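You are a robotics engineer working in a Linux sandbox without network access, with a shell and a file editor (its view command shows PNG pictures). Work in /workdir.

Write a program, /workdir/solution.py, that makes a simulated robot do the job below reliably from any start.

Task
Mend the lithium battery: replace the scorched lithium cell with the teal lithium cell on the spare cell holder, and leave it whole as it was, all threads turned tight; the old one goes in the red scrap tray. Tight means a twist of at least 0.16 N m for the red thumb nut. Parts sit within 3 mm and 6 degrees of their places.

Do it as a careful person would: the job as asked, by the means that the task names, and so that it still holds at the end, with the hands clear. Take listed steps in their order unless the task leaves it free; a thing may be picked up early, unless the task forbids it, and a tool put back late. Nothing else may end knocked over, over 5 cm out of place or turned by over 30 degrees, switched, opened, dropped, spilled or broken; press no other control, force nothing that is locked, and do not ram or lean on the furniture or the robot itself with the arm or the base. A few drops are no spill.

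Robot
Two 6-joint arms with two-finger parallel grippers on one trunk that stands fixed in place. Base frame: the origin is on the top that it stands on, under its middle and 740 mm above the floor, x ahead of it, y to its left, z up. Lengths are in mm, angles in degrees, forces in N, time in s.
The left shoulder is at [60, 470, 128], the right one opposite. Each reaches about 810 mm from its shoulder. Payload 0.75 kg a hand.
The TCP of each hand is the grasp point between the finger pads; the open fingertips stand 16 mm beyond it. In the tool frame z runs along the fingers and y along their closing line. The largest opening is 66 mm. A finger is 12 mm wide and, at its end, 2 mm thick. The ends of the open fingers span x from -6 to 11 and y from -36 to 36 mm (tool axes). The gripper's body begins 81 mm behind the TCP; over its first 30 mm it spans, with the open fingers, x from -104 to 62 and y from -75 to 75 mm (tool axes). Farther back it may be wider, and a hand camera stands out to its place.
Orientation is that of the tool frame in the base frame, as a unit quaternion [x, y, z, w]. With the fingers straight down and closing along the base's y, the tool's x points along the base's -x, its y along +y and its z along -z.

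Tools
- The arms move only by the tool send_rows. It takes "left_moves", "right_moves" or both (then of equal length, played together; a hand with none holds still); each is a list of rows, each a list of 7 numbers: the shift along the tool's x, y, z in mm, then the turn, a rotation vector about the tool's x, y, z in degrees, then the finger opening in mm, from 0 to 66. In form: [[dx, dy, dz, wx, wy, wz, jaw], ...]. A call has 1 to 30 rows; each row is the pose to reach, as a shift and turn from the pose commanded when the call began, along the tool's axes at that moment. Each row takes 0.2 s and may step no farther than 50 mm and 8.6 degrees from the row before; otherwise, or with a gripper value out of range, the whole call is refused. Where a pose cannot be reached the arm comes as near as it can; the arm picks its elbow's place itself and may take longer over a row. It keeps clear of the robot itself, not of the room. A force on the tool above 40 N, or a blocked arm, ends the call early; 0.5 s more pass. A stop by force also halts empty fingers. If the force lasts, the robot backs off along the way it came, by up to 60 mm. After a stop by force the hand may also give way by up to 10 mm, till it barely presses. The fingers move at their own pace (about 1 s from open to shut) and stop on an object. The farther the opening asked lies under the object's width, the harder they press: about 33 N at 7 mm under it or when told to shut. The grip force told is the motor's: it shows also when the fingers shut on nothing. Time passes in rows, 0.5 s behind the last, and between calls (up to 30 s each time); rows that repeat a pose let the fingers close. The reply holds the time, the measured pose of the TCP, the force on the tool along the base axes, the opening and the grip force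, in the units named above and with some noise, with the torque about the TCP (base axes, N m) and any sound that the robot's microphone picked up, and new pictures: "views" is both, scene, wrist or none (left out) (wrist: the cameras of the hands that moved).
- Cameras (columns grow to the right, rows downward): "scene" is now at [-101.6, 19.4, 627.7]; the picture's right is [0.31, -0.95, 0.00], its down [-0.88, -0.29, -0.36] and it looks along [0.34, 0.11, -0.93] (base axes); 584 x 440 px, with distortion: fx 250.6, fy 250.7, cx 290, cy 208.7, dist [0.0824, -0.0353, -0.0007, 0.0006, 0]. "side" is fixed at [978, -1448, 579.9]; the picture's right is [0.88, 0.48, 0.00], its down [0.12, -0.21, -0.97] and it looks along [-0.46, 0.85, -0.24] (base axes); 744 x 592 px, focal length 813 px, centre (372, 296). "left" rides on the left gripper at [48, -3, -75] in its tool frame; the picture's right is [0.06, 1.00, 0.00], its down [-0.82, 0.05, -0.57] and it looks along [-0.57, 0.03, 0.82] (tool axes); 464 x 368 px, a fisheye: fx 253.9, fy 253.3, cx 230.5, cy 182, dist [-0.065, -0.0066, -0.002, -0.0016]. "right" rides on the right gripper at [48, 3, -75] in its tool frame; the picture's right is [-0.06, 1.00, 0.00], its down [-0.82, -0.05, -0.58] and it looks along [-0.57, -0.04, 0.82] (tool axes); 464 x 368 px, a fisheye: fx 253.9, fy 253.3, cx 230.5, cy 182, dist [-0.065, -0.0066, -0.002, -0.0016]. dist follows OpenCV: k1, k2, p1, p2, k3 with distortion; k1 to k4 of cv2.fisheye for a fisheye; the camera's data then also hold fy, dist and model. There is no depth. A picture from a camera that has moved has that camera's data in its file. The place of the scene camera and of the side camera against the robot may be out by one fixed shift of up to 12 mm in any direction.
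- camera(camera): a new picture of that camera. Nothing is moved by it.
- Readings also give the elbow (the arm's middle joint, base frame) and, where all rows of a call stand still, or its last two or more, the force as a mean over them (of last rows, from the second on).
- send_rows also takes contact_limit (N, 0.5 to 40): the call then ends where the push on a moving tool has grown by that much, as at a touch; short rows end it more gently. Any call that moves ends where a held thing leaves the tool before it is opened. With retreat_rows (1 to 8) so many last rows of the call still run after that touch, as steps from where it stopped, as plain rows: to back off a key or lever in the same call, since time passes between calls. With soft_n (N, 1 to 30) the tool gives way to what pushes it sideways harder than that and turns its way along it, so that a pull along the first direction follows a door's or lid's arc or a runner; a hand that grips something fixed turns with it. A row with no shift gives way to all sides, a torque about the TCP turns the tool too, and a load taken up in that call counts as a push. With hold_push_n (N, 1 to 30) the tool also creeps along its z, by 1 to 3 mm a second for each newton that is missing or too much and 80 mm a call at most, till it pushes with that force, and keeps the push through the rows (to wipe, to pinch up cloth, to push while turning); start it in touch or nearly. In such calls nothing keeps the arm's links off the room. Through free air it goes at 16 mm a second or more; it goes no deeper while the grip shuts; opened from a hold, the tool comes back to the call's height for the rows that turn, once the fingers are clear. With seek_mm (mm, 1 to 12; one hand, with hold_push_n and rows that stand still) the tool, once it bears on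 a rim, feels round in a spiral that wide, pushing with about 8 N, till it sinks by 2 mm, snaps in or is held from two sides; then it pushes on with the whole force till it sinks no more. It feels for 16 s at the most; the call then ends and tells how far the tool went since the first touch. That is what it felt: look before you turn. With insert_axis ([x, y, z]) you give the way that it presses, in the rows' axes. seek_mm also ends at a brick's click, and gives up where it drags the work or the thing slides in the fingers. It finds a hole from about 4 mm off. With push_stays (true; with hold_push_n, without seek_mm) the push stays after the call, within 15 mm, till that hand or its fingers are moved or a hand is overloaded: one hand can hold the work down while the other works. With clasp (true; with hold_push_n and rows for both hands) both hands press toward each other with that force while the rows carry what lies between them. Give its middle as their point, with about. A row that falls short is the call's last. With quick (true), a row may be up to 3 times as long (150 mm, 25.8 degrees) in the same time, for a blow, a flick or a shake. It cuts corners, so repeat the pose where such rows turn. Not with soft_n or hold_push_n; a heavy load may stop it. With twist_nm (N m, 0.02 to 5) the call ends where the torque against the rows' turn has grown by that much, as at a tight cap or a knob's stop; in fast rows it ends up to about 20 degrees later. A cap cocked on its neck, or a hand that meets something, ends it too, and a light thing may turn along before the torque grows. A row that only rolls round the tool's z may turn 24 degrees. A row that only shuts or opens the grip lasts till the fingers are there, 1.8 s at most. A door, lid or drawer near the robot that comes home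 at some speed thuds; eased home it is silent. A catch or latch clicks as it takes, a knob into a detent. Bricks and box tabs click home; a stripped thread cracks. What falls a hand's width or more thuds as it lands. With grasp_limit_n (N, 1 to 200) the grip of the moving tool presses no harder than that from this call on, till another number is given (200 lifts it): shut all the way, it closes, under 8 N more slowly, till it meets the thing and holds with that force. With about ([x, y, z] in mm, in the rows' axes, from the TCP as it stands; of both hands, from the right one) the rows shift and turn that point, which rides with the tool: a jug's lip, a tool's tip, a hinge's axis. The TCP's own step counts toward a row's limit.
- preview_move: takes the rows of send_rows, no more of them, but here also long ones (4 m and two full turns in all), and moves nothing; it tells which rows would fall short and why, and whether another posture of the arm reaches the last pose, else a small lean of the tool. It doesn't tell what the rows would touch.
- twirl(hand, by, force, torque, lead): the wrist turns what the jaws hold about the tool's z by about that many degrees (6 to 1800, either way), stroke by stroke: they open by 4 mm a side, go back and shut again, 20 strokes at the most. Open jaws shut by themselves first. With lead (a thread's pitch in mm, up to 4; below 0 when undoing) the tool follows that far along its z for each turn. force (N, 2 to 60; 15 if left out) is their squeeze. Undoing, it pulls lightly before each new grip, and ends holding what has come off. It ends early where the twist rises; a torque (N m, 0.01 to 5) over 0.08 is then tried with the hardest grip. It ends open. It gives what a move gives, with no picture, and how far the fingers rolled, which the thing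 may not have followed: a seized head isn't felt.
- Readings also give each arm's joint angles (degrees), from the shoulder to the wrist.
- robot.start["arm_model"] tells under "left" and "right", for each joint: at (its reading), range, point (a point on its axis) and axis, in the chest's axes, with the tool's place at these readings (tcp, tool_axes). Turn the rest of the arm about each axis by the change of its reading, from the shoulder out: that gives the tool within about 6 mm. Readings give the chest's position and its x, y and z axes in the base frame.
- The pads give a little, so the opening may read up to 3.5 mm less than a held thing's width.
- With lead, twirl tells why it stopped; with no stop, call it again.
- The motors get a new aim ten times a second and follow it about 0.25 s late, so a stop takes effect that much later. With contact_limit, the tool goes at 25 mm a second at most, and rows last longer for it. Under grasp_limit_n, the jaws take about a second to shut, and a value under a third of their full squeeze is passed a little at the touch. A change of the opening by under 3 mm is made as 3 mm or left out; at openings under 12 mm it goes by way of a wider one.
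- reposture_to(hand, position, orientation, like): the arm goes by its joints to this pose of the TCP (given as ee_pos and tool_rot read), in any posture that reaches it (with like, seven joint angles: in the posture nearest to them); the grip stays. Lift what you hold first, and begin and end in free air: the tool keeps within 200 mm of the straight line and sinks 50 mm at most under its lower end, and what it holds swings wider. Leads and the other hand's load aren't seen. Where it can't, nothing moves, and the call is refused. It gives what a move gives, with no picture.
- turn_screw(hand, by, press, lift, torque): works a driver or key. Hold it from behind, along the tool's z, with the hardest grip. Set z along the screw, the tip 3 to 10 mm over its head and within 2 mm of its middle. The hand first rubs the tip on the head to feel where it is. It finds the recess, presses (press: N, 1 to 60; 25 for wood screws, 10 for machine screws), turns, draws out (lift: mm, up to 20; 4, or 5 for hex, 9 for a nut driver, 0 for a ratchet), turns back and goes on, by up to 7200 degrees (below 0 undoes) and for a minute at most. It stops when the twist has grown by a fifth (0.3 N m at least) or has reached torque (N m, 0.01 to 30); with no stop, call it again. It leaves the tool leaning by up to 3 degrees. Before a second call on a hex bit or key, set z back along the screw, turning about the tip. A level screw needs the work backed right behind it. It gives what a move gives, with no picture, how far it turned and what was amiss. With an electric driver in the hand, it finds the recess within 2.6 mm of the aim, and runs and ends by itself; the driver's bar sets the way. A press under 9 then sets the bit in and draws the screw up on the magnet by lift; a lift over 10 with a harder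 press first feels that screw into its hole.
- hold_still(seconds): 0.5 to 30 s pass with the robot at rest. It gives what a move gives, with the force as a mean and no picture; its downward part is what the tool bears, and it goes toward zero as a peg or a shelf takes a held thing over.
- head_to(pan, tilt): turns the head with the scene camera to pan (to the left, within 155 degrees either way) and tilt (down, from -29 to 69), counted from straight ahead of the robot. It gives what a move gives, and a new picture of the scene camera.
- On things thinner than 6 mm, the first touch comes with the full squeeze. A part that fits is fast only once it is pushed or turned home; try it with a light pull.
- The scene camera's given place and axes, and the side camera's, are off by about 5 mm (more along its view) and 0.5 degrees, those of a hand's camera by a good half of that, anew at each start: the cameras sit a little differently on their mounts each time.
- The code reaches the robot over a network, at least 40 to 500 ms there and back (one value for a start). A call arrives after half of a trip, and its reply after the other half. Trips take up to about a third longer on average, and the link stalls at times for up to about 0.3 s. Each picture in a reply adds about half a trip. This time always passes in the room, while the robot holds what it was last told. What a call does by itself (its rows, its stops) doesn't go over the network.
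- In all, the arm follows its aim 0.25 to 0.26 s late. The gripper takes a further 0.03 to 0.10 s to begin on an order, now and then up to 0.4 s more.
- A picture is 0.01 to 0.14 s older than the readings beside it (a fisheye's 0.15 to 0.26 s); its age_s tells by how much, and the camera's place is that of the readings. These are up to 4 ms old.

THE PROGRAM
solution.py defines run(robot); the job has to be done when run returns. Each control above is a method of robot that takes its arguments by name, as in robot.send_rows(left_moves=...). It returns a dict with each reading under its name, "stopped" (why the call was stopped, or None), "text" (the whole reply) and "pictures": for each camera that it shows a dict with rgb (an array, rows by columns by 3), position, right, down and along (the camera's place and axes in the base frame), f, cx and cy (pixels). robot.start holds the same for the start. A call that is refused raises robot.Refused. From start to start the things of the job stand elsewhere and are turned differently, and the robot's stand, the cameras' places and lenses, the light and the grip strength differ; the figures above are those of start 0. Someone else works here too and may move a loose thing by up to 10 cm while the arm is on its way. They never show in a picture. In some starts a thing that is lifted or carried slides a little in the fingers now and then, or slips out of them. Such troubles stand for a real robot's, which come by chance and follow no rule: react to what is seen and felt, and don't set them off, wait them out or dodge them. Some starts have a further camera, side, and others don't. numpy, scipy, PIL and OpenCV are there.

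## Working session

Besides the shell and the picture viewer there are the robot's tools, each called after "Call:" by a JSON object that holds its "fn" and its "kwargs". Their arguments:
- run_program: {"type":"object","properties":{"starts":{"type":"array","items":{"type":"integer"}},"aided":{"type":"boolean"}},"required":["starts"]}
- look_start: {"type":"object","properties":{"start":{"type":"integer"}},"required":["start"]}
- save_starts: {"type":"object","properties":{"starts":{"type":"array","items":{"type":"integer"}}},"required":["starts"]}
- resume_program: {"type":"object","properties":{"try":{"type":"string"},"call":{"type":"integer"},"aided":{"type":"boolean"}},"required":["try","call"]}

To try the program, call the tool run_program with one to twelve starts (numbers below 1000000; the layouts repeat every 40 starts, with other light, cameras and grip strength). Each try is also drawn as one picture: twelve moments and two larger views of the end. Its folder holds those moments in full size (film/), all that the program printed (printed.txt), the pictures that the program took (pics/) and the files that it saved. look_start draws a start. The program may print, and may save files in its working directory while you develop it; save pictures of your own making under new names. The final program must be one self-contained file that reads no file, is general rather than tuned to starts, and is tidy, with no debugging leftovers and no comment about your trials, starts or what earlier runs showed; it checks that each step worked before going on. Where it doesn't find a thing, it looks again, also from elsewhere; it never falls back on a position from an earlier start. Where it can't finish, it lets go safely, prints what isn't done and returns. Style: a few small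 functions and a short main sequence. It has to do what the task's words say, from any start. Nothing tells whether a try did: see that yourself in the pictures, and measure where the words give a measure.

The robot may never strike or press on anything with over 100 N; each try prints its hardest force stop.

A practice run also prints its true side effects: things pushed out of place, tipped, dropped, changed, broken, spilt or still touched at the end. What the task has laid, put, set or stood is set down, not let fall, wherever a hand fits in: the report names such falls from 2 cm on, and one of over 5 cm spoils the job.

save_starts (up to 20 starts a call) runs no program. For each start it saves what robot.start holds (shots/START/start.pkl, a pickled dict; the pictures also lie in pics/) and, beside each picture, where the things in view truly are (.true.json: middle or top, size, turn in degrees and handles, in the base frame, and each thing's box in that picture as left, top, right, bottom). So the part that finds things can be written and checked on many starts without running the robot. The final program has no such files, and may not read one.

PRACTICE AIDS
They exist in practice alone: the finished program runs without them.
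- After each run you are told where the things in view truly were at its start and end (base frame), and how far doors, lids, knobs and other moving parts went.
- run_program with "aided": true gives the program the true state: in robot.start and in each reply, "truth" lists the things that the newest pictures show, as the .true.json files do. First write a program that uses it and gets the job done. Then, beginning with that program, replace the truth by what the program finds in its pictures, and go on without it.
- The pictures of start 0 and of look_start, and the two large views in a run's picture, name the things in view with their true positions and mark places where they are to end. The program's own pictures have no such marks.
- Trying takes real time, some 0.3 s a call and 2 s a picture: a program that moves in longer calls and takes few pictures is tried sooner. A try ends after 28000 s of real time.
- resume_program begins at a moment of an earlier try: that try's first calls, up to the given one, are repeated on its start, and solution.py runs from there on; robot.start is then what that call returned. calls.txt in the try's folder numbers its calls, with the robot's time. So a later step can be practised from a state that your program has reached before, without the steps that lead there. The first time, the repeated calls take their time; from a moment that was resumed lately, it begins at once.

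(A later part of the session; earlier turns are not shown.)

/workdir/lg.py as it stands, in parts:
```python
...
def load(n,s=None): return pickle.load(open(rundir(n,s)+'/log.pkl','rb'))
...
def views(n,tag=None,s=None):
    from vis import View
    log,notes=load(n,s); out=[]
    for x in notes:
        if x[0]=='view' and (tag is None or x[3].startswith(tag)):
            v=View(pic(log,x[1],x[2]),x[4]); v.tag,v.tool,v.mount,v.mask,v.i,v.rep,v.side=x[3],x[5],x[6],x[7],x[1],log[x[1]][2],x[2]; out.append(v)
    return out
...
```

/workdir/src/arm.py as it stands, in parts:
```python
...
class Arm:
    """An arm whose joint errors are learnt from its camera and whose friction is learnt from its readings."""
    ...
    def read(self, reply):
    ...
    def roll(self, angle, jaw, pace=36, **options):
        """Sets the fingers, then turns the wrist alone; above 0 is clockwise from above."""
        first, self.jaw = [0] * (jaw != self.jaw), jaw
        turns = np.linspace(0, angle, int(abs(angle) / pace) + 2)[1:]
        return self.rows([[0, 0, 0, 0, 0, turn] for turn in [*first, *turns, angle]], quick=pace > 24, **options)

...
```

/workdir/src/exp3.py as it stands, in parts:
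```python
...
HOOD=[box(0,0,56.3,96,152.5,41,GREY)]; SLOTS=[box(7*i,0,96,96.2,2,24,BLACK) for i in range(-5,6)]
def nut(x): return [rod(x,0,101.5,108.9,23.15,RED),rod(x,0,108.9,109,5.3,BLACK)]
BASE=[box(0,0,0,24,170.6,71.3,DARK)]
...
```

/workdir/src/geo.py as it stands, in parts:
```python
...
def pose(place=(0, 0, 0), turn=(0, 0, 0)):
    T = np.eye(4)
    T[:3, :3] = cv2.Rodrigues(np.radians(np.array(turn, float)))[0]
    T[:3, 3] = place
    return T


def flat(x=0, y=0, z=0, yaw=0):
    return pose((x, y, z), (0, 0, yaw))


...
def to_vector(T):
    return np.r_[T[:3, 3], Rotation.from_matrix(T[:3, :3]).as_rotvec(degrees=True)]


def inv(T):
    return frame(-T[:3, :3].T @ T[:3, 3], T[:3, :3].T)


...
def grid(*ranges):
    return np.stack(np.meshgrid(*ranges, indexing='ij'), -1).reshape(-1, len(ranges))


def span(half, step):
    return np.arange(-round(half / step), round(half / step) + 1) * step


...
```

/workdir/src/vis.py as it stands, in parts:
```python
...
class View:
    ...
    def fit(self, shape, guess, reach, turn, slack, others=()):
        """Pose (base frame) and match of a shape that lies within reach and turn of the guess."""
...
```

```bash
cd /workdir && cat src/arm.py
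```

```text
from vis import *
# ---------------------------------------------------------------- the arms

JOINTS = [0, 1, 3, 4, 5, 6]
MOUNT = {'left': pose((47.6, -2.8, -75.3), (-28.07, -26.44, 83.62)),
         'right': pose((47.5, 2.75, -75.3), (-26.86, -28.52, 90.2))}
FRICTION = np.array([.12, .9, .35, .1, .12, .12])
FINGER_EDGES = np.array([[[-12.8, 0, -50.6], [-2.07, 0, 13.2]], [[-.15, 0, 16.15], [6.5, 0, 16.15]],
                         [[8.32, 3.6, 14.6], [14.46, 9.81, -10]]])
FINGER_RIM = np.array([[-18, 0, -70], [-2.5, -1, 17], [9, -1, 18], [9, 4, 18], [15, 11, -7], [18, 32, -25], [22, 60, -50]])


class Arm:
    """An arm whose joint errors are learnt from its camera and whose friction is learnt from its readings."""

    def __init__(self, robot, side):
        self.robot, self.side, self.jaw = robot, side, 66
        model, chest = robot.start['arm_model'][side], np.array(robot.start['chest position'])
        self.zero, self.limits, points, axes = (np.array(model[key])[JOINTS] for key in ('at', 'range', 'point', 'axis'))
        self.points, self.axes = points + chest, unit(axes)
        self.tool = frame(model['tcp'] + chest, Rotation.from_matrix(np.transpose(model['tool_axes'])).as_matrix())
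        self.errors, self.mount = np.zeros(8), MOUNT[side]
        self.sag, self.doubt = np.zeros(6), 4
        self.read(robot.start)
        self.command = self.nominal(self.q)

    def chain(self, q):
        """The tool's pose at these true joint angles and its rates of change with them."""
        T, axes, points = np.eye(4), [], []
        for axis, point, angle in zip(self.axes, self.points, q - self.zero):
            axes.append(T[:3, :3] @ axis)
            points.append(apply(T, point))
            turn = pose(turn=axis * angle)
            T = T @ frame(point - apply(turn, point), turn[:3, :3])
        T = T @ self.tool
        return T, np.c_[np.radians(np.cross(axes, T[:3, 3] - points)), axes].T

    def nominal(self, q):
        return self.chain(q)[0]

    def bend(self, q, errors):
        """How far the joints truly are from their readings: offsets, and give under the arm's weight."""
        lever = self.chain(q)[1][2, 1:3] - [-7, -5]
        return errors[:6] + np.r_[0, errors[6:] * lever, 0, 0, 0]

    def actual(self, q, errors=None):
        return self.nominal(q + self.bend(q, self.errors if errors is None else errors))

    def solve(self, goal, q, bent=True):
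        for _ in range(25):
            T, rates = self.chain(q + bent * self.bend(q, self.errors))
            miss = gap(goal, T)
            if abs(miss).max() < .01:
                return q
            step = np.linalg.solve(rates.T @ rates + 1e-4 * np.eye(6), rates.T @ miss)
            q = q + step * min(1, 25 / abs(step).max())
        return None

    def joints_for(self, goal, margin=8):
        """Joint angles, elbow up and clear of their limits, for a pose of the tool; None if out of reach."""
        x, y, _ = goal[:3, 3] - self.points[0]
        q = np.array([np.degrees(np.arctan2(y, x)) * self.axes[0, 2], 0, 90, 0, 90, 0])
        q[5] = to_vector(inv(self.nominal(q)) @ goal)[5]
        q = self.solve(goal, q)
        if q is not None:
            q[5] = (q[5] + 180) % 360 - 180
            if (q > self.limits[:, 0] + margin).all() and (q < self.limits[:, 1] - margin).all():
                return q
        return None

    def read(self, reply):
        side = self.side
        told = frame(reply[side + '_ee_pos'], Rotation.from_quat(reply[side + '_tool_rot']).as_matrix())
        angles = np.array(reply[side + '_joint angles'])[JOINTS]
        T, rates = self.chain(angles)
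        trust = np.array([1, 1, 1, .5, .5, .5])
        self.q = angles + np.linalg.lstsq(np.r_[rates * trust[:, None], np.eye(6) * .5], np.r_[gap(told, T) * trust, np.zeros(6)], rcond=None)[0]
        self.T, self.width, self.reply = self.actual(self.q), reply[side + '_width'], reply
        return reply

    def send(self, aims, **options):
        """Sends joint aims as rows, in as many steps and calls as they need."""
        poses = [self.command]
        for aim in aims:
            last = poses[-1]
            v = to_vector(inv(last) @ self.nominal(aim))
            count = int(max(norm(v[:3]) / 45, norm(v[3:]) / 8.3)) + 1
            poses += [last @ to_pose(v * (i + 1) / count) for i in range(count)]
        for first in range(1, len(poses), 20):
            if not self.rows([to_vector(inv(self.command) @ T) for T in poses[first:first + 20]], **options):
                return False
        return True

    def resume(self):
        """Takes up from wherever a control has left the arm."""
        self.command, self.doubt = self.nominal(self.q), 2

    def path(self, goal, q1, stride):
        """Joint angles along the straight line to the goal."""
        count = int(max(norm(goal[:3, 3] - self.T[:3, 3]) / stride, abs(q1 - self.q).max() / 7.5)) + 1
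        way = []
        for t in np.arange(1, count) / count:
            q = self.q + t * (q1 - self.q)
            way.append(self.solve(frame(self.T[:3, 3] * (1 - t) + goal[:3, 3] * t, self.actual(q)[:3, :3]), q))
        return [q for q in way if q is not None] + [q1]

    def step(self, goal, stride=12, **options):
        """One straight move: each joint is led by its friction and then left at rest."""
        q1 = self.joints_for(goal, 1)
        if q1 is None:
            raise Trouble('the %s arm cannot reach %s' % (self.side, goal[:3, 3].round()))
        if abs(q1 - self.q)[1] < .3:
            q1 = self.spare_shoulder(q1)
        way = np.array([self.q] + self.path(goal, q1, stride))
        lead = np.clip(np.diff(way, axis=0) * (len(way) - 1) / .15, -1, 1) * FRICTION
        led = way[1:] + lead
        if not self.send(np.array([way[0] + lead[0], *led, led[-1], q1]) + self.sag, **options):
            return False
        REC.notes.append(('step', len(REC.log) - 1, self.side, way[0], q1, self.q, self.sag.copy(), gap(goal, self.T)))  #DEV
        self.sag = self.sag + self.doubt / (self.doubt + 1) * np.clip(q1 - self.q, -1.5, 1.5)
        self.doubt = self.doubt / (self.doubt + 1) + .1 + norm(q1 - way[0]) / 30
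        return True

    def spare_shoulder(self, q):
        """Angles for the same place that leave the shoulder, the stickiest joint, where it is."""
        rates = self.chain(q)[1] * np.array([[1], [1], [1], [.3], [.3], [.3]])
        back = self.q[1] - q[1]
        return q + np.insert(np.linalg.lstsq(np.delete(rates, 1, 1), -rates[:, 1] * back, rcond=None)[0], 1, back)

    def rows(self, rows, **options):
        """Sends rows of shift and turn with the present opening; tells whether they ran to their end."""
        self.read(self.robot.send_rows(**{self.side + '_moves': [[*map(float, row), float(self.jaw)] for row in rows]}, **options))
        if self.reply['stopped']:
            self.resume()
        else:
            self.command = self.command @ to_pose(np.array(rows[-1], float))
        return not self.reply['stopped']

    def roll(self, angle, jaw, pace=36, **options):
        """Sets the fingers, then turns the wrist alone; above 0 is clockwise from above."""
        first, self.jaw = [0] * (jaw != self.jaw), jaw
        turns = np.linspace(0, angle, int(abs(angle) / pace) + 2)[1:]
        return self.rows([[0, 0, 0, 0, 0, turn] for turn in [*first, *turns, angle]], quick=pace > 24, **options)

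    def torques(self):
        """The motors' torques beyond the arm's weight, in N m."""
        T, rates = self.chain(self.q)
        force, moment = (np.array(self.reply[self.side + key]) for key in ('_wrist_force', '_moment'))
        at_wrist = rates[:3] + np.radians(np.cross(rates[3:].T, -200 * T[:3, 2])).T
        return -np.degrees(at_wrist.T @ force) / 1000 - rates[3:].T @ moment

    def move(self, goal, within=4, stride=30):
        """Goes to the goal and corrects until the tool is that near."""
        for _ in range(6):
            self.step(goal, stride)
            if norm(gap(goal, self.T) * [1, 1, .6, .7, .7, 1]) < within:
                return

    def grip(self, jaw, **options):
        self.jaw = jaw
        self.rows(np.zeros((1, 6)), **options)

    def view(self):
        """A picture of the hand's camera, with the fingers masked."""
        if self.side not in self.reply['pictures'] or self.reply is self.robot.start:
            self.grip(self.jaw, views='wrist')
        view = View(self.reply['pictures'][self.side], self.T @ self.mount)
        rim = np.linspace(FINGER_RIM[:-1], FINGER_RIM[1:], 6, axis=1).reshape(-1, 3) + [0, self.width / 2, 0]
        for side in (1, -1):
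            pixels = view.pixels(apply(inv(self.mount), rim * [1, side, 1]))
            corners = [[230 + side * 400, pixels[-1, 1]], [230 + side * 400, 500], [pixels[0, 0], 500]]
            cv2.fillPoly(view.mask, [np.r_[pixels, corners].astype(np.int32)], 0)
        return view

    def find_mount(self, view):
        """Places the camera on the hand by the outline of the open fingers; gives the match."""
        points = np.linspace(FINGER_EDGES[:, 0], FINGER_EDGES[:, 1], 24, axis=1).reshape(-1, 3) + [0, 33, 0]
        directions = np.repeat(unit(FINGER_EDGES[:, 1] - FINGER_EDGES[:, 0]), 24, 0)
        edges = np.r_[points, points * [1, -1, 1]], np.r_[directions, directions * [-1, 1, -1]], np.full((144, 3), -.577)
        prior = inv(MOUNT[self.side])
        T = view.search(edges, prior @ np.array([pose(v) for v in grid(span(8, 1), span(6, 1), span(9, 3))]), 1.5)
        camera = MOUNT[self.side][:3, 3]
        edges = (edges[0] - camera, *edges[1:])
        T, match, _ = view.refine(lambda T: edges, prior @ pose(camera), [6, 6, 8, .6, .6, .6], T @ pose(camera), (4, 3, 2, 1.5))
        return pose(camera) @ inv(T), match

    def calibrate(self, sights, guess):
        """Finds the joint errors from sights (joint angles, pose in the camera, weight) of one thing on the bench."""
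        floor = np.diag([.3, .3, .4, .15, .15, .1]) ** 2
        roots = [np.linalg.cholesky(np.linalg.inv(np.linalg.inv(w + 1e-3 * np.eye(6)) + floor)).T for _, _, w in sights]

        def miss(x):
            thing, mount = flat(x[14], x[15], 0, x[16]), to_pose(x[8:14]) @ self.first_mount
            misses = [root @ to_vector(inv(self.actual(q, x[:8]) @ mount @ T) @ thing) for (q, T, _), root in zip(sights, roots)]
            return np.concatenate(misses + [x[:14] / [1, 1.5, 1.5, 2, 3, 2, .1, .1, .3, .3, .3, .7, .7, .7]])

        x = least_squares(miss, np.r_[self.errors, np.zeros(6), guess[:2, 3], yaw_of(guess)], loss='soft_l1', f_scale=2, max_nfev=30).x
        self.errors, self.mount = x[:8], to_pose(x[8:14]) @ self.first_mount
        self.T = self.actual(self.q)
        self.cal = x  #DEV
        return flat(x[14], x[15], 0, x[16]), np.sqrt(np.mean(miss(x) ** 2))


class Trouble(Exception):
    """A step that did not work."""
```

```bash
cd /workdir && cat src/exp3.py src/exp5.py src/exp6.py src/rec.py mk.py lg.py
```

```text
from arm import *
HOOD=[box(0,0,56.3,96,152.5,41,GREY)]; SLOTS=[box(7*i,0,96,96.2,2,24,BLACK) for i in range(-5,6)]
def nut(x): return [rod(x,0,101.5,108.9,23.15,RED),rod(x,0,108.9,109,5.3,BLACK)]
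BASE=[box(0,0,0,24,170.6,71.3,DARK)]
def truth(name,rep=None):
    return [t for t in (rep or REC.last)['truth'] if name in t['name']]
def tell(a,tag=''):
    r=a.reply; print(tag,'stop',r['stopped'],'T',a.T[:3,3],'yaw %.1f'%yaw_of(a.T@DOWN),'w',a.width,'F',r[a.side+'_wrist_force'],'M',r[a.side+'_moment'])
def extra(a):
    print('   TEXT',[l for l in a.reply['text'].split('\n') if not l.startswith(('left_','right_','chest','head','time'))])
def over(a,P,yaw,h,ang=15):
    return flat(*P[:3],yaw)@pose((48-(h+75)*np.tan(np.radians(ang)),0,h))@DOWN
def snapshot(a,tag):
    v=a.view(); REC.notes.append(('view',len(REC.log)-1,a.side,tag,v.T,a.T,a.mount,v.mask)); return v
def locate(a,parts,B,reach=12,turn=4,tag='',slack=[30,30,10,4,4,8]):
    v=snapshot(a,tag); T,m=v.fit(np.array(parts),B,reach,turn,slack)
    if len(parts)>1 and parts[0]==HOOD[0]: T,m=v.fit(np.array(parts+SLOTS),T,0,0,slack)
    print('fit',tag,to_vector(inv(B)@T),'%.2f'%m); return v,T,m
def setup(robot):
    t=truth('battery base',robot.start)[0]; B=flat(*t['centre'][:2],0,t['yaw'])
    side='right' if B[1,3]<20 else 'left'; arms={s:Arm(robot,s) for s in ('left','right')}
    for s,k in (('left',1),('right',-1)):
        a=arms[s]; a.move(flat(230,380*k,330,-20*k)@DOWN,30)
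    a=arms[side]; a.mount,m=a.find_mount(a.view()); a.first_mount=a.mount; print('mount',gap(a.mount,MOUNT[side]),m)
    y0=yaw_of(B); y0=min((y0,y0+180),key=lambda y:abs((a.joints_for(flat(*B[:2,3],200,y)@DOWN,-20))[5]))
    B=flat(*B[:2,3],0,y0); sights=[]; G=B; allp=HOOD+nut(-60)+nut(60)+BASE
    for dy,h,ang in ((0,110,20),(0,65,22),(60,100,12),(-60,100,12),(0,150,25)):
        a.move(over(a,apply(B,(0,0,96)),y0+dy,h,ang),10)
        v,T,m=locate(a,allp,B,30 if not sights else 12,8 if not sights else 4,'cal')
        sights.append((a.q,inv(v.T)@T,v.weight)); B,rms=a.calibrate(sights,T); 
    print(a.cal,rms); print('truth',G[:3,3],yaw_of(G))
    return arms,a,B

NUT=np.array([rod(0,0,5.5,12.9,23.15,RED),rod(0,0,12.9,13,5.3,BLACK)])
def brief(name,near=None):
    L=truth(name)
    if not L: return '-'
    t=min(L,key=lambda t:0 if near is None else norm(np.array(t['centre'][:2])-near[:2,3]))
    return '%s %s y%s t%s'%(t['centre'],t['foot_top_z'],t['yaw'],t['tilt'])
def spin(a,N,q6,dz=18.5):
    G=flat(*N[:3,3])@pose((0,0,dz))@DOWN; q=a.joints_for(G,-90)
    return G@pose(turn=(0,0,q6-q[5]))
def centre(a,N,q6,tag='stroke'):
    v=snapshot(a,tag); T,m=v.fit(NUT,N,4,0,[5,5,.8,.3,.3,.1]); 
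    if m>.5: N=flat(*T[:3,3])
    G=spin(a,N,q6)
    if norm(gap(G,a.T)[:3]*[1,1,.5])>.8: a.move(G,.9)
    return N,m

def state(arms,**k): REC.notes.append(('state',len(REC.log)-1,{s:{n:v for n,v in a.__dict__.items() if n not in('robot','reply')} for s,a in arms.items()},k)); print('STATE at call',len(REC.log)-1)
def run(robot):
    arms,a,B=setup(robot); y0=yaw_of(B); allp=HOOD+nut(-60)+nut(60)+BASE; k=1 if a.side=='left' else -1
    for x in (60,-60):
        N=B@pose((x,0,96)); a.jaw=66; a.move(raised(spin(a,N,160),35),3); v,T,m=locate(a,allp,B,4,1,'nut',[5,5,3,.5,.5,2]); N=flat(*apply(T,(x,0,96))); allp=HOOD+nut(-60)+BASE
        a.jaw=38; a.move(raised(spin(a,N,160),16),1.5); a.move(spin(a,N,160),1.5,8)
        for i in range(7):
            N,m=centre(a,N,160); t0=a.reply['time']
            if m<.5: return
            a.roll(-320,0,grasp_limit_n=20); N=raised(N,min(.7,100.3-N[2,3])); w=a.width; q=a.q[5]
            if i<6: a.roll(160-a.q[5],38,60,views='wrist'); print(i,w,q,a.q[5],a.reply['time']-t0,a.reply['stopped'],brief('nut',N),brief('base'))
        G=a.T; a.step(raised(G,10),5); snapshot(a,'lift nut'); print(brief('nut',N),brief('base')); a.step(raised(G,40))
        P=flat(110+x*.5,170*k,18.5,0)@DOWN; P=spin(a,raised(P,-18.5),-100)
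        a.move(raised(P,140),10); a.move(raised(P,12),3); snapshot(a,'held nut'); a.step(raised(P,-1),5); tell(a,'park'); a.grip(40); a.step(raised(P,30)); a.jaw=66; snapshot(a,'parked nut'); print(brief('nut',P)); a.move(raised(P,140),10)
    for dy,h,ang in ((60,70,12),(0,60,22)):
        a.move(over(a,apply(B,(0,0,96)),y0+dy,h,ang),10); v,T,m=locate(a,HOOD+BASE,B,tag='hood',slack=[9,9,3,.5,.5,3])
    B=flat(*T[:2,3],0,yaw_of(T)); state(arms,B=B)
    G=B@pose((0,0,92))@DOWN; a.move(raised(G,30),1.5); a.move(G,1.2,8); a.grip(0,grasp_limit_n=200); tell(a,'hood grip'); snapshot(a,'hood held')
    for h in (6,12,20,35,60): a.step(raised(G,h),6); tell(a,'lift'); snapshot(a,'hood held'); print(brief('hood'),brief('base'))
    P=flat(30,260*k,92-60,y0)@DOWN
    a.move(raised(P,120),10); snapshot(a,'hood held'); a.move(raised(P,15),3); a.step(P,6); tell(a,'park'); a.grip(66); a.move(raised(P,60)); snapshot(a,'parked hood'); print(brief('hood')); a.move(raised(P,140),10)
    for dy,h,ang in ((0,60,22),(0,30,22),(45,40,15),(90,40,8),(90,40,-8),(-45,40,15),(-90,40,8),(0,100,22)):
        G=over(a,apply(B,(0,0,96)),y0+dy,h,ang)
        if a.joints_for(G) is not None: a.move(G,10); snapshot(a,'board')
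    print([t for t in REC.last['truth'] if not any(w in t['name'] for w in ('cloth','leaflet','tray','holder'))]); state(arms,B=B)


import pickle as _pickle, traceback as _tb
np.set_printoptions(precision=2, suppress=True, linewidth=200)
class Recorder:
    def __init__(s, robot):
        s.r, s.start, s.Refused, s.log, s.notes = robot, robot.start, robot.Refused, [], []
        s.log.append(('start', {}, s.lean(robot.start))); s.truth = {}; s.last = robot.start
    def lean(s, rep):
        rep = dict(rep)
        rep['pictures'] = {k: {a: (cv2.imencode('.png', b)[1] if a == 'rgb' else b) for a, b in p.items()} for k, p in rep.get('pictures', {}).items()}
        return rep
    def __getattr__(s, name):
        def call(**k):
            rep = getattr(s.r, name)(**k)
            s.log.append((name, k, s.lean(rep))); s.last = rep
            return rep
        return call
_run = run
def run(robot):
    global REC
    REC = Recorder(robot)
    try:
        _run(REC)
    except BaseException:
        print(_tb.format_exc())
    finally:
        _pickle.dump((REC.log, REC.notes), open('log.pkl', 'wb'))
import sys,re
args=[a for a in sys.argv[1:] if a!='-final']; out=''
for f in args:
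    s=open('/workdir/src/'+f+'.py').read()
    out+=re.sub(r'(?m)^from \w+ import \*\n','',s)
if '-final' in sys.argv: out=''.join(l for l in out.splitlines(True) if '#DEV' not in l).rstrip()+'\n'
open('/workdir/solution.py','w').write(out)
import sys,pickle,glob; sys.path[:0]=['/workdir/src','/workdir']
import numpy as np, cv2
np.set_printoptions(precision=2, suppress=True, linewidth=200)
def rundir(n,s=None):
    return sorted(glob.glob('/workdir/runs/%03d_start%s'%(n,'*' if s is None else s)))[0]
def load(n,s=None): return pickle.load(open(rundir(n,s)+'/log.pkl','rb'))
def pic(log,i,cam):
    p=dict(log[i][2]['pictures'][cam]); p['rgb']=cv2.imdecode(p['rgb'],1); return p
from mont import mont
def views(n,tag=None,s=None):
    from vis import View
    log,notes=load(n,s); out=[]
    for x in notes:
        if x[0]=='view' and (tag is None or x[3].startswith(tag)):
            v=View(pic(log,x[1],x[2]),x[4]); v.tag,v.tool,v.mount,v.mask,v.i,v.rep,v.side=x[3],x[5],x[6],x[7],x[1],log[x[1]][2],x[2]; out.append(v)
    return out
def bgr(v,mask=False):
    im=v.rgb[:,:,::-1].copy()
    if mask:
        c,_=cv2.findContours(v.mask,cv2.RETR_LIST,cv2.CHAIN_APPROX_NONE); cv2.drawContours(im,c,-1,(255,255,0),1)
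    return im
def dots(v,s=2):
    from geo import apply
    img=cv2.resize(bgr(v),None,fx=s,fy=s,interpolation=cv2.INTER_CUBIC)
    if hasattr(v,'last'):
        P,T,w=v.last
        for u,k in zip(v.pixels(apply(T,P)),w): cv2.circle(img,tuple(np.round(((u+.5)*s-.5)*16).astype(int)),14,(0,255,255) if k>.5 else (255,0,255),-1,cv2.LINE_AA,4)
    return img
```

```bash
cd /workdir && ls runs && cat t4.py && cat mont.py && cat showtruth.py && sed -n 1,40p runs/011_start36/printed.txt | cut -c1-250
```

```text
003_start2
004_start18
004_start7
005_start9
006_start35
007_start35
008_start35
009_start36
010_start36
011_start22
011_start28
011_start36
from lg import *
from arm import *
import time
exec(open('src/exp3.py').read().split('def truth')[0])
class R: pass
for n,s in ((11,22),):
    log,notes=load(n,s); V=views(n,'cal',s); r=R(); r.start=log[0][2]; a=Arm(r,V[0].side); a.first_mount=a.mount=V[0].mount
    t=[t for t in r.start['truth'] if 'base' in t['name']][0]; B=flat(*t['centre'][:2],0,t['yaw']); sights=[]
    P=HOOD+nut(-60)+nut(60)+BASE; ims=[]
    for v in V[:3]:
        a.read(v.rep); v.T=a.T@a.mount; sl=[30,30,10,4,4,8]
        T,m=v.fit(np.array(P),B,30,8,sl); print(to_vector(inv(B)@T),m); ims.append(dots(v))
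        for i in range(3): T,m=v.fit(np.array(P),T,10,3,sl); print(to_vector(inv(B)@T),m)
        T,m=v.fit(np.array(P+SLOTS),T,0,0,sl); print(to_vector(inv(B)@T),m);ims.append(dots(v))
mont(ims,'v/m.png',2,.9)
import sys,cv2,numpy as np,os
def mont(ims,out,cols=3,scale=1.0,labels=None):
    r=[]
    for i,a in enumerate(ims):
        if isinstance(a,str):
            lab=os.path.basename(a)[:-4]; a=cv2.imread(a)
        else: lab=labels[i] if labels else str(i)
        a=cv2.resize(a,None,fx=scale,fy=scale,interpolation=cv2.INTER_CUBIC if scale>1 else cv2.INTER_AREA)
        cv2.putText(a,lab,(5,18),0,0.55,(0,255,255),1); r.append(a)
    h=max(a.shape[0] for a in r); w=max(a.shape[1] for a in r)
    rows=-(-len(r)//cols); g=np.zeros((rows*h,min(cols,len(r))*w,3),np.uint8)
    for i,a in enumerate(r): g[i//cols*h:i//cols*h+a.shape[0],i%cols*w:i%cols*w+a.shape[1]]=a
    cv2.imwrite(out,g)
if __name__=='__main__':
    mont(sys.argv[3:],'/workdir/v/m.png',int(sys.argv[1]),float(sys.argv[2]))
import json,pickle,numpy as np
names=set()
for s in range(40):
    st=pickle.load(open(f'shots/{s}/start.pkl','rb'))
    T={}
    for c in st['pictures']:
        for o in json.load(open(f'shots/{s}/pics/000_{c}.true.json'))['things']:
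            p=o.get('centre',o.get('top'))
            T[(o['name'],tuple(p) if p else None)]=o
            names.add((o['name'],tuple(o.get('size',[]))))
    def f(n,cond=lambda o:True):
        return [(k[1][:2],o.get('yaw')) for k,o in T.items() if k[0]==n and k[1] and cond(o)]
    b=f('battery base')[0]; sc=f('scorched lithium cell')
    u=np.array([np.cos(np.radians(b[1])),np.sin(np.radians(b[1]))])
    print(s,'side' in st['pictures'],'bat',b,'sc',[round((np.array(x[0])-b[0])@u) for x in sc],'spare',f('teal lithium cell',lambda o:o['foot_top_z'][0]!=8 ),[o['foot_top_z'] for k,o in T.items() if k[0]=='teal lithium cell' and o['foot_top_z'][0]!=8],'hold',f('spare cell holder'),'tray',f('red scrap tray')[0],'leaf',f('battery leaflet'),'sh',st['arm_model']['left']['point'][0],st['arm_model']['right']['point'][0])
for n in sorted(names): print(n)
mount [-4.13 -0.25  5.43 -0.13 -0.36 -0.17] 1.0
fit cal [-10.57   3.16  -2.35   1.43   1.59  -0.59] 0.88
fit cal [-0.45 -0.06 -0.07  0.02 -0.06  0.01] 0.96
fit cal [-0.57  2.05 -0.02  0.67  0.06 -0.  ] 0.77
fit cal [ 1.24  0.35 -0.36 -0.15 -0.54  0.02] 0.87
fit cal [ 1.02  0.34  0.24 -0.09 -0.38  0.  ] 0.86
[  0.    -0.16  -0.17  -0.1   -1.77  -0.42   0.04   0.    -0.08   0.    -0.     0.02   0.46  -0.05 206.28 -36.71 110.91] 0.3783235878711816
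truth [200. -38.   0.] 111.0
fit nut [ 0.13 -0.55 -0.37 -0.53 -0.27  0.03] 0.86
Traceback (most recent call last):
  File "solution.py", line 565, in run
    _run(REC)
    ~~~~^^^^^
  File "solution.py", line 526, in run
    a.roll(-320,0,grasp_limit_n=20); N=raised(N,min(.7,100.3-N[2,3])); w=a.width; q=a.q[5]
    ~~~~~~^^^^^^^^^^^^^^^^^^^^^^^^^
  File "solution.py", line 404, in roll
    return self.rows([[0, 0, 0, 0, 0, turn] for turn in [*first, *turns, angle]], quick=pace > 24, **options)
           ~~~~~~~~~^^^^^^^^^^^^^^^^^^^^^^^^^^^^^^^^^^^^^^^^^^^^^^^^^^^^^^^^^^^^^^^^^^^^^^^^^^^^^^^^^^^^^^^^^
  File "solution.py", line 393, in rows
    self.read(self.robot.send_rows(**{self.side + '_moves': [[*map(float, row), float(self.jaw)] for row in rows]}, **options))
              ~~~~~~~~~~~~~~~~~~~~^^^^^^^^^^^^^^^^^^^^^^^^^^^^^^^^^^^^^^^^^^^^^^^^^^^^^^^^^^^^^^^^^^^^^^^^^^^^^^^^^^^^^^^^^^^^
  File "solution.py", line 556, in call
    rep = getattr(s.r, name)(**k)
Refused: row 2 steps farther than a row can; nothing moved
```

```bash
cd /workdir && cat > t5.py <<'E'
from lg import *
from arm import *
import time
exec(open('src/exp3.py').read().split('def truth')[0])
class R: pass
for n,s in ((11,22),(11,28),(11,36)):
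    log,notes=load(n,s); V=views(n,'cal',s); r=R(); r.start=log[0][2]; a=Arm(r,V[0].side); a.first_mount=a.mount=V[0].mount
    t=[t for t in r.start['truth'] if 'base' in t['name']][0]; B=flat(*t['centre'][:2],0,t['yaw']); sights=[]
    P=np.array(HOOD+nut(-60)+nut(60)+BASE); ims=[]; sl=[30,30,10,4,4,8]
    for v in V[:5]:
        a.read(v.rep); v.T=a.T@a.mount; t0=time.time()
        T,m=v.fit(P,B,30,8,sl); t1=time.time()
        res=[v.fit(P,T@pose((0,0,100),(x,y,0))@pose((0,0,-100)),0,0,sl) for x,y in grid(span(4,4),span(4,4))]
        print(s,'%.2f'%m,np.array([r[1] for r in res]),'%.2f %.2f'%(t1-t0,time.time()-t1),to_vector(inv(B)@max(res,key=lambda r:r[1])[0]))
E
python3 t5.py
```

```text
22 0.55 [0.87 0.87 0.87 0.55 0.54 0.53 0.55 0.55 0.54] 0.12 0.36 [ -8.07 -22.91   1.39  -6.31   0.73   1.42]
22 0.43 [0.83 0.84 0.63 0.43 0.43 0.42 0.33 0.32 0.32] 0.16 0.35 [ -9.4  -18.09   0.03  -6.06   1.18   2.34]
22 0.56 [0.55 0.57 0.57 0.56 0.54 0.58 0.55 0.54 0.58] 0.13 0.36 [-7.94 -5.8   2.14  2.78  1.17  1.65]
22 0.77 [0.76 0.76 0.76 0.77 0.77 0.77 0.76 0.76 0.76] 0.12 0.37 [ -6.9  -20.9    0.32  -5.93   0.15   1.57]
22 0.64 [0.8  0.81 0.81 0.64 0.64 0.63 0.64 0.63 0.63] 0.09 0.38 [ -5.27 -27.86   1.67  -6.35  -0.09   0.69]
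28 0.80 [0.8 0.8 0.8 0.8 0.8 0.8 0.8 0.8 0.8] 0.11 0.37 [10.09 14.2  -1.75  2.14 -3.29 -1.38]
28 0.78 [0.78 0.49 0.49 0.79 0.78 0.79 0.79 0.79 0.47] 0.16 0.35 [ 6.2  13.53 -0.26  2.45 -3.43 -0.84]
28 0.85 [0.59 0.59 0.58 0.86 0.85 0.85 0.86 0.86 0.86] 0.12 0.37 [ 6.22 16.16  1.07  2.87 -2.73 -1.12]
28 0.82 [0.84 0.82 0.82 0.83 0.82 0.83 0.82 0.82 0.82] 0.12 0.37 [ 7.38 13.58 -0.29  1.97 -3.15 -1.16]
28 0.82 [0.81 0.81 0.82 0.82 0.82 0.82 0.81 0.82 0.81] 0.10 0.39 [12.51 16.7  -3.92  2.1  -3.3  -1.8 ]
36 0.82 [0.82 0.82 0.82 0.82 0.82 0.82 0.82 0.82 0.82] 0.12 0.35 [10.65 -3.17 -2.34 -1.45 -1.66 -0.6 ]
36 0.94 [0.94 0.94 0.94 0.94 0.94 0.94 0.95 0.94 0.95] 0.19 0.33 [10.25 -2.22 -1.97 -1.45 -1.66 -0.57]
36 0.67 [0.66 0.66 0.67 0.67 0.66 0.67 0.67 0.66 0.66] 0.13 0.36 [11.1  -4.34 -2.11 -1.96 -1.4  -0.6 ]
36 0.82 [0.82 0.81 0.82 0.82 0.82 0.81 0.81 0.82 0.82] 0.12 0.35 [10.11 -1.93 -1.91 -0.91 -1.24 -0.54]
36 0.81 [0.82 0.82 0.82 0.82 0.82 0.82 0.82 0.82 0.82] 0.09 0.39 [ 9.12 -4.65 -2.71 -1.51 -0.81 -0.56]
```

```bash
cd /workdir && python3 - <<'E'
s=open('src/arm.py').read()
s=s.replace("def roll(self, angle, jaw, pace=36, **options):","def roll(self, angle, jaw, pace=23.5, **options):").replace("[*first, *turns, angle]], quick=pace > 24, **options)","[*first, *turns, angle]], **options)")
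open('src/arm.py','w').write(s)
s=open('src/exp6.py').read()
s=s.replace("a.roll(160-a.q[5],38,60,views='wrist')","a.roll(160-a.q[5],38,views='wrist')")
open('src/exp6.py','w').write(s)
s=open('src/exp3.py').read()
s=s.replace("""    if len(parts)>1 and parts[0]==HOOD[0]""","""    if tag=='cal': T,m=max([v.fit(np.array(parts),T@pose((0,0,100),(x,y,0))@pose((0,0,-100)),3,1,slack) for x,y in grid(span(4.5,4.5),span(4.5,4.5))],key=lambda r:r[1])
    if len(parts)>1 and parts[0]==HOOD[0]""")
open('src/exp3.py','w').write(s)
E
python3 mk.py geo vis arm exp3 exp5 exp6 rec
```

```text
(no output)
```

Call:
{"fn": "run_program", "kwargs": {"starts": [36,28,22], "aided": true}}

```text
start 36: the program ran to its end; ended at 294 s after 129 calls; force stops 0; side effects: none; picture: runs/012_start36/film.png
truly, at the start (base frame, mm): battery base middle [200.0, -38.0, 52.0], turned -69.0 degrees; teal lithium cell middle [189.0, -8.0, 41.0], turned -69.0 degrees; teal lithium cell middle [197.0, -28.0, 41.0], turned -69.0 degrees; teal lithium cell middle [212.0, -288.0, 33.0], turned 92.0 degrees; teal lithium cell middle [212.0, -67.0, 41.0], turned -69.0 degrees; grey battery hood middle [200.0, -38.0, 78.0], turned -69.0 degrees; red thumb nut middle [179.0, 18.0, 102.0], turned -69.0 degrees; red thumb nut middle [222.0, -94.0, 102.0], turned -69.0 degrees; scorched lithium cell middle [204.0, -48.0, 41.0], turned -69.0 degrees; red scrap tray top [251.0, 167.0, 4.0], turned -86.0 degrees; battery leaflet middle [460.0, -123.0, 133.0], turned -84.0 degrees; red scrap tray middle [251.0, 167.0, 14.0], turned -86.0 degrees; spare cell holder middle [261.0, -262.0, 11.0], turned -92.0 degrees; yellow polishing cloth middle [423.0, 310.0, 18.0], its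 own corners [[497.0, 290.0, 1.0], [512.0, 374.0, 7.0], [339.0, 287.0, 1.0], [414.0, 184.0, 1.0]], 29% lying open
truly, at the end (base frame, mm): battery base middle [199.0, -39.0, 52.0], turned -69.0 degrees; teal lithium cell middle [188.0, -9.0, 41.0], turned -69.0 degrees; teal lithium cell middle [196.0, -29.0, 41.0], turned -69.0 degrees; teal lithium cell middle [212.0, -288.0, 33.0], turned 92.0 degrees; teal lithium cell middle [210.0, -68.0, 41.0], turned -69.0 degrees; orange cell spacer middle [199.0, -39.0, 71.0], turned -69.0 degrees; blue contact board middle [199.0, -39.0, 82.0], turned -69.0 degrees; grey battery hood middle [25.0, -263.0, 18.0], turned -69.0 degrees; red thumb nut middle [134.0, -174.0, 7.0], turned -57.0 degrees; red thumb nut middle [73.0, -172.0, 7.0], turned -45.0 degrees; scorched lithium cell middle [203.0, -49.0, 41.0], turned -69.0 degrees; red scrap tray top [251.0, 167.0, 4.0], turned -86.0 degrees; battery leaflet middle [460.0, -123.0, 133.0], turned -84.0 degrees; spare cell holder middle [261.0, -262.0, 11.0], turned -92.0 degrees; red scrap tray middle [251.0, 167.0, 14.0], turned -86.0 degrees; yellow polishing cloth middle [423.0, 310.0, 18.0], its own corners [[497.0, 290.0, 1.0], [512.0, 374.0, 7.0], [339.0, 287.0, 1.0], [414.0, 184.0, 1.0]], 29% lying open
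9.0 t0
lift stop None T [204.93 -38.01 100.57] yaw 110.8 w 41.0 F [-4.6, -12.2, -5.7] M [0.36, -0.23, 0.01]
[199.0, -40.0, 88.0] [69.0, 107.0] y-69.0 t1 [199.0, -39.0, 52.0] [0.0, 104.0] y-69.0 t0
lift stop None T [205.13 -37.25 105.48] yaw 110.8 w 41.0 F [3.5, 7.5, -2.3] M [-0.06, 0.01, 0.05]
[198.0, -39.0, 93.0] [73.0, 112.0] y-69.0 t1 [199.0, -39.0, 52.0] [0.0, 104.0] y-69.0 t0
lift stop None T [205.19 -36.54 122.34] yaw 110.9 w 41.0 F [3.4, 10.4, -0.8] M [0.11, -0.12, -0.01]
[199.0, -38.0, 109.0] [91.0, 128.0] y-69.0 t1 [199.0, -39.0, 52.0] [0.0, 104.0] y-69.0 t0
lift stop None T [203.94 -38.8  149.34] yaw 110.9 w 41.0 F [0.3, -0.3, -6.0] M [0.38, -0.24, 0.01]
[198.0, -41.0, 137.0] [118.0, 156.0] y-69.0 t1 [199.0, -39.0, 52.0] [0.0, 104.0] y-69.0 t0
park stop None T [  30.55 -260.7    32.63] yaw 111.2 w 41.0 F [-1.0, 3.2, -0.9] M [-0.38, -0.1, 0.06]
[25.0, -263.0, 18.0] [0.0, 36.0] y-69.0 t0
[{'name': 'battery base', 'centre': [199.0, -39.0, 52.0], 'size': [174.0, 74.0, 104.0], 'yaw': -69.0, 'tilt': 0, 'foot_top_z': [0.0, 104.0]}, {'name': 'teal lithium cell', 'centre': [188.0, -9.0, 41.0], 'size': [18.0, 18.0, 65.0], 'yaw': -69.0, 'tilt': 0, 'foot_top_z': [8.0, 73.0]}, {'name': 'teal lithium cell', 'centre': [196.0, -29.0, 41.0], 'size': [18.0, 18.0, 65.0], 'yaw': -69.0, 'tilt': 0, 'foot_top_z': [8.0, 73.0]}, {'name': 'teal lithium cell', 'centre': [212.0, -288.0, 33.0], 'size': [18.0, 18.0, 65.0], 'yaw': 92.0, 'tilt': 0, 'foot_top_z': [0.0, 65.0]}, {'name': 'teal lithium cell', 'centre': [210.0, -68.0, 41.0], 'size': [18.0, 18.0, 65.0], 'yaw': -69.0, 'tilt': 0, 'foot_top_z': [8.0, 73.0]}, {'name': 'orange cell spacer', 'centre': [199.0, -39.0, 71.0], 'size': [140.0, 30.0, 13.0], 'yaw': -69.0, 'tilt': 0, 'foot_top_z': [64.0, 77.0]}, {'name': 'blue contact board', 'centre':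 [199.0, -39.0, 82.0], 'size': [140.0, 28.0, 18.0], 'yaw': -69.0, 'tilt': 0, 'foot_top_z': [73.0, 91.0]}, {'name': 'grey battery hood', 'centre': [25.0, -263.0, 18.0], 'size': [154.0, 42.0, 36.0], 'yaw': -69.0, 'tilt': 0, 'foot_top_z': [0.0, 36.0]}, {'name': 'red thumb nut', 'centre': [134.0, -174.0, 7.0], 'size': [24.0, 24.0, 13.0], 'yaw': -57.0, 'tilt': 0, 'foot_top_z': [0.0, 13.0]}, {'name': 'red thumb nut', 'centre': [73.0, -172.0, 7.0], 'size': [24.0, 24.0, 13.0], 'yaw': -45.0, 'tilt': 0, 'foot_top_z': [0.0, 13.0]}, {'name': 'scorched lithium cell', 'centre': [203.0, -49.0, 41.0], 'size': [18.0, 18.0, 65.0], 'yaw': -69.0, 'tilt': 0, 'foot_top_z': [8.0, 73.0]}]
STATE at call 129

start 28: the program ran to its end; ended at 305 s after 133 calls; force stops 0; side effects: none; picture: runs/012_start28/film.png
truly, at the start (base frame, mm): battery base middle [159.0, -72.0, 52.0], turned -31.0 degrees; teal lithium cell middle [132.0, -56.0, 41.0], turned -31.0 degrees; teal lithium cell middle [150.0, -67.0, 41.0], turned -31.0 degrees; teal lithium cell middle [208.0, -249.0, 33.0], turned 144.0 degrees; teal lithium cell middle [186.0, -89.0, 41.0], turned -31.0 degrees; grey battery hood middle [159.0, -72.0, 78.0], turned -31.0 degrees; red thumb nut middle [108.0, -41.0, 102.0], turned -31.0 degrees; red thumb nut middle [210.0, -103.0, 102.0], turned -31.0 degrees; scorched lithium cell middle [168.0, -78.0, 41.0], turned -31.0 degrees; red scrap tray top [265.0, 213.0, 4.0], turned -96.0 degrees; battery leaflet middle [413.0, -95.0, 133.0], turned -84.0 degrees; spare cell holder middle [250.0, -220.0, 11.0], turned -90.0 degrees; red scrap tray middle [265.0, 213.0, 14.0], turned -96.0 degrees; yellow polishing cloth middle [423.0, 360.0, 18.0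], its own corners [[497.0, 340.0, 1.0], [512.0, 424.0, 7.0], [339.0, 338.0, 1.0], [414.0, 235.0, 1.0]], 29% lying open
truly, at the end (base frame, mm): battery base middle [158.0, -74.0, 52.0], turned -29.0 degrees; teal lithium cell middle [130.0, -59.0, 41.0], turned -29.0 degrees; teal lithium cell middle [148.0, -69.0, 41.0], turned -29.0 degrees; teal lithium cell middle [208.0, -249.0, 33.0], turned 144.0 degrees; teal lithium cell middle [185.0, -90.0, 41.0], turned -29.0 degrees; orange cell spacer middle [158.0, -74.0, 71.0], turned -29.0 degrees; blue contact board middle [157.0, -75.0, 82.0], turned -29.0 degrees; grey battery hood middle [34.0, -258.0, 18.0], turned -32.0 degrees; red thumb nut middle [151.0, -173.0, 7.0], turned -26.0 degrees; red thumb nut middle [92.0, -175.0, 7.0], turned 0.0 degrees; scorched lithium cell middle [167.0, -80.0, 41.0], turned -29.0 degrees; red scrap tray top [265.0, 213.0, 4.0], turned -96.0 degrees; spare cell holder middle [250.0, -220.0, 11.0], turned -90.0 degrees; battery leaflet middle [413.0, -95.0, 133.0], turned -84.0 degrees; red scrap tray middle [265.0, 213.0, 14.0], turned -96.0 degrees; yellow polishing cloth middle [423.0, 360.0, 18.0], its own corners [[497.0, 340.0, 1.0], [512.0, 424.0, 7.0], [339.0, 338.0, 1.0], [414.0, 235.0, 1.0]], 29% lying open
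] y-29.0 t0
lift stop None T [151.74 -73.44 100.29] yaw 151.7 w 41.0 F [0.9, 5.6, -1.8] M [-0.2, 0.01, 0.0]
[157.0, -75.0, 85.0] [66.0, 103.0] y-29.0 t1 [158.0, -74.0, 52.0] [0.0, 104.0] y-29.0 t0
lift stop None T [152.74 -72.95 108.53] yaw 151.6 w 41.0 F [0.6, 3.4, -3.3] M [-0.06, -0.04, 0.0]
[158.0, -75.0, 93.0] [74.0, 112.0] y-29.0 t1 [158.0, -74.0, 52.0] [0.0, 104.0] y-29.0 t0
lift stop None T [152.16 -72.93 125.02] yaw 151.7 w 41.0 F [1.5, 2.6, -2.5] M [-0.14, -0.04, -0.01]
[157.0, -75.0, 109.0] [91.0, 128.0] y-29.0 t1 [158.0, -74.0, 52.0] [0.0, 104.0] y-29.0 t0
lift stop None T [151.92 -71.79 150.83] yaw 151.6 w 41.0 F [0.6, -0.4, -4.7] M [0.21, -0.09, 0.05]
[157.0, -74.0, 135.0] [117.0, 154.0] y-29.0 t1 [158.0, -74.0, 52.0] [0.0, 104.0] y-29.0 t0
park stop None T [  31.2  -258.1    34.13] yaw 149.3 w 41.0 F [0.1, -2.9, 9.5] M [-0.19, 0.06, -0.09]
[34.0, -258.0, 18.0] [0.0, 36.0] y-32.0 t0
[{'name': 'battery base', 'centre': [158.0, -74.0, 52.0], 'size': [174.0, 74.0, 104.0], 'yaw': -29.0, 'tilt': 0, 'foot_top_z': [0.0, 104.0]}, {'name': 'teal lithium cell', 'centre': [130.0, -59.0, 41.0], 'size': [18.0, 18.0, 65.0], 'yaw': -29.0, 'tilt': 0, 'foot_top_z': [8.0, 73.0]}, {'name': 'teal lithium cell', 'centre': [148.0, -69.0, 41.0], 'size': [18.0, 18.0, 65.0], 'yaw': -29.0, 'tilt': 0, 'foot_top_z': [8.0, 73.0]}, {'name': 'teal lithium cell', 'centre': [208.0, -249.0, 33.0], 'size': [18.0, 18.0, 65.0], 'yaw': 144.0, 'tilt': 0, 'foot_top_z': [0.0, 65.0]}, {'name': 'teal lithium cell', 'centre': [185.0, -90.0, 41.0], 'size': [18.0, 18.0, 65.0], 'yaw': -29.0, 'tilt': 0, 'foot_top_z': [8.0, 73.0]}, {'name': 'orange cell spacer', 'centre': [158.0, -74.0, 71.0], 'size': [140.0, 30.0, 13.0], 'yaw': -29.0, 'tilt': 0, 'foot_top_z': [64.0, 77.0]}, {'name': 'blue contact board',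 'centre': [157.0, -75.0, 82.0], 'size': [140.0, 28.0, 18.0], 'yaw': -29.0, 'tilt': 0, 'foot_top_z': [73.0, 91.0]}, {'name': 'grey battery hood', 'centre': [34.0, -258.0, 18.0], 'size': [154.0, 42.0, 36.0], 'yaw': -32.0, 'tilt': 0, 'foot_top_z': [0.0, 36.0]}, {'name': 'red thumb nut', 'centre': [151.0, -173.0, 7.0], 'size': [24.0, 24.0, 13.0], 'yaw': -26.0, 'tilt': 0, 'foot_top_z': [0.0, 13.0]}, {'name': 'red thumb nut', 'centre': [92.0, -175.0, 7.0], 'size': [24.0, 24.0, 13.0], 'yaw': 0.0, 'tilt': 0, 'foot_top_z': [0.0, 13.0]}, {'name': 'scorched lithium cell', 'centre': [167.0, -80.0, 41.0], 'size': [18.0, 18.0, 65.0], 'yaw': -29.0, 'tilt': 0, 'foot_top_z': [8.0, 73.0]}]
STATE at call 133

start 22: the program ran to its end; ended at 236 s after 82 calls; force stops 0; side effects: none; picture: runs/012_start22/film.png
truly, at the start (base frame, mm): battery base middle [262.0, 71.0, 52.0], turned -74.0 degrees; teal lithium cell middle [253.0, 101.0, 41.0], turned -74.0 degrees; teal lithium cell middle [259.0, 81.0, 41.0], turned -74.0 degrees; teal lithium cell middle [271.0, -123.0, 37.0], turned -78.0 degrees; teal lithium cell middle [271.0, 41.0, 41.0], turned -74.0 degrees; grey battery hood middle [262.0, 71.0, 78.0], turned -74.0 degrees; red thumb nut middle [245.0, 129.0, 102.0], turned -74.0 degrees; red thumb nut middle [278.0, 13.0, 102.0], turned -74.0 degrees; scorched lithium cell middle [265.0, 61.0, 41.0], turned -74.0 degrees; red scrap tray top [273.0, 291.0, 4.0], turned -97.0 degrees; battery leaflet middle [440.0, -16.0, 133.0], turned -91.0 degrees; red scrap tray middle [273.0, 291.0, 14.0], turned -97.0 degrees; spare cell holder middle [271.0, -123.0, 11.0], turned -78.0 degrees; yellow polishing cloth middle [423.0, 410.0, 18.0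], its own corners [[497.0, 390.0, 1.0], [512.0, 474.0, 7.0], [339.0, 387.0, 1.0], [414.0, 284.0, 1.0]], 29% lying open
truly, at the end (base frame, mm): battery base middle [269.0, 55.0, 52.0], turned -74.0 degrees; teal lithium cell middle [260.0, 85.0, 41.0], turned -74.0 degrees; teal lithium cell middle [266.0, 65.0, 41.0], turned -74.0 degrees; teal lithium cell middle [271.0, -123.0, 37.0], turned -78.0 degrees; teal lithium cell middle [278.0, 25.0, 41.0], turned -73.0 degrees; grey battery hood middle [269.0, 55.0, 78.0], turned -74.0 degrees; red thumb nut middle [252.0, 112.0, 102.0], turned -73.0 degrees; red thumb nut middle [286.0, -3.0, 104.0], turned 55.0 degrees; scorched lithium cell middle [272.0, 45.0, 41.0], turned -73.0 degrees; red scrap tray top [273.0, 291.0, 4.0], turned -97.0 degrees; battery leaflet middle [440.0, -16.0, 133.0], turned -91.0 degrees; spare cell holder middle [271.0, -123.0, 11.0], turned -78.0 degrees; red scrap tray middle [273.0, 291.0, 14.0], turned -97.0 degrees
mount [ 3.17  2.04  0.   -0.12  0.38 -0.08] 1.0
fit cal [ -8.05 -23.01   1.22  -6.38   0.77   1.47] 0.92
fit cal [-0.64  0.22  0.06  0.2   0.18  0.06] 0.89
fit cal [ 0.04 -0.6  -0.21 -0.33 -0.32  0.05] 0.89
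fit cal [ 2.93 -0.31 -0.58 -0.13 -0.96  0.11] 0.90
fit cal [ 0.44  1.1  -0.66  0.19 -0.32  0.08] 0.91
[  0.     0.52  -0.56  -6.05  -1.09   0.15  -0.01  -0.01   0.04  -0.09   0.04   0.01  -0.4   -0.02 280.95  80.48 -72.45] 0.7064978088687883
truth [262.  71.   0.] -74.0
fit nut [-0.19 -0.07 -1.07 -0.16  0.01 -0.1 ] 0.84
0 22.8 174.78769855801485 175.2518455590823 4.900000000000006 None [278.0, 13.0, 103.0] [96.0, 109.0] y135.0 t0 [262.0, 71.0, 52.0] [0.0, 104.0] y-74.0 t0
1 22.8 175.25547302498126 175.41214230490382 3.1999999999999957 None [278.0, 13.0, 103.0] [96.0, 109.0] y135.0 t0 [262.0, 71.0, 52.0] [0.0, 104.0] y-74.0 t0
2 0.0 174.91223890163056 175.10894927504398 6.200000000000003 None [278.0, 13.0, 103.0] [96.0, 109.0] y135.0 t0 [262.0, 71.0, 52.0] [0.0, 104.0] y-74.0 t0
3 23.1 174.814191366496 174.97633983233092 5.299999999999997 None [278.0, 12.0, 103.0] [97.0, 110.0] y-10.0 t0 [262.0, 69.0, 52.0] [0.0, 104.0] y-74.0 t0
4 22.5 174.79757110626872 175.18994670432787 5.400000000000006 None [280.0, 7.0, 104.0] [97.0, 110.0] y-113.0 t0 [258.0, 63.0, 52.0] [0.0, 104.0] y-69.0 t0
5 22.5 174.7948493465466 175.00465204592973 5.299999999999983 None [283.0, -1.0, 104.0] [98.0, 111.0] y156.0 t0 [258.0, 54.0, 52.0] [0.0, 104.0] y-66.0 t0
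Traceback (most recent call last):
  File "solution.py", line 566, in run
    _run(REC)
    ~~~~^^^^^
  File "solution.py", line 529, in run
    G=a.T; a.step(raised(G,10),5); snapshot(a,'lift nut'); print(brief('nut',N),brief('base')); a.step(raised(G,40))
           ~~~~~~^^^^^^^^^^^^^^^^
  File "solution.py", line 372, in step
    raise Trouble('the %s arm cannot reach %s' % (self.side, goal[:3, 3].round()))
<run_path>.Trouble: the left arm cannot reach [311.  -6. 138.]
```

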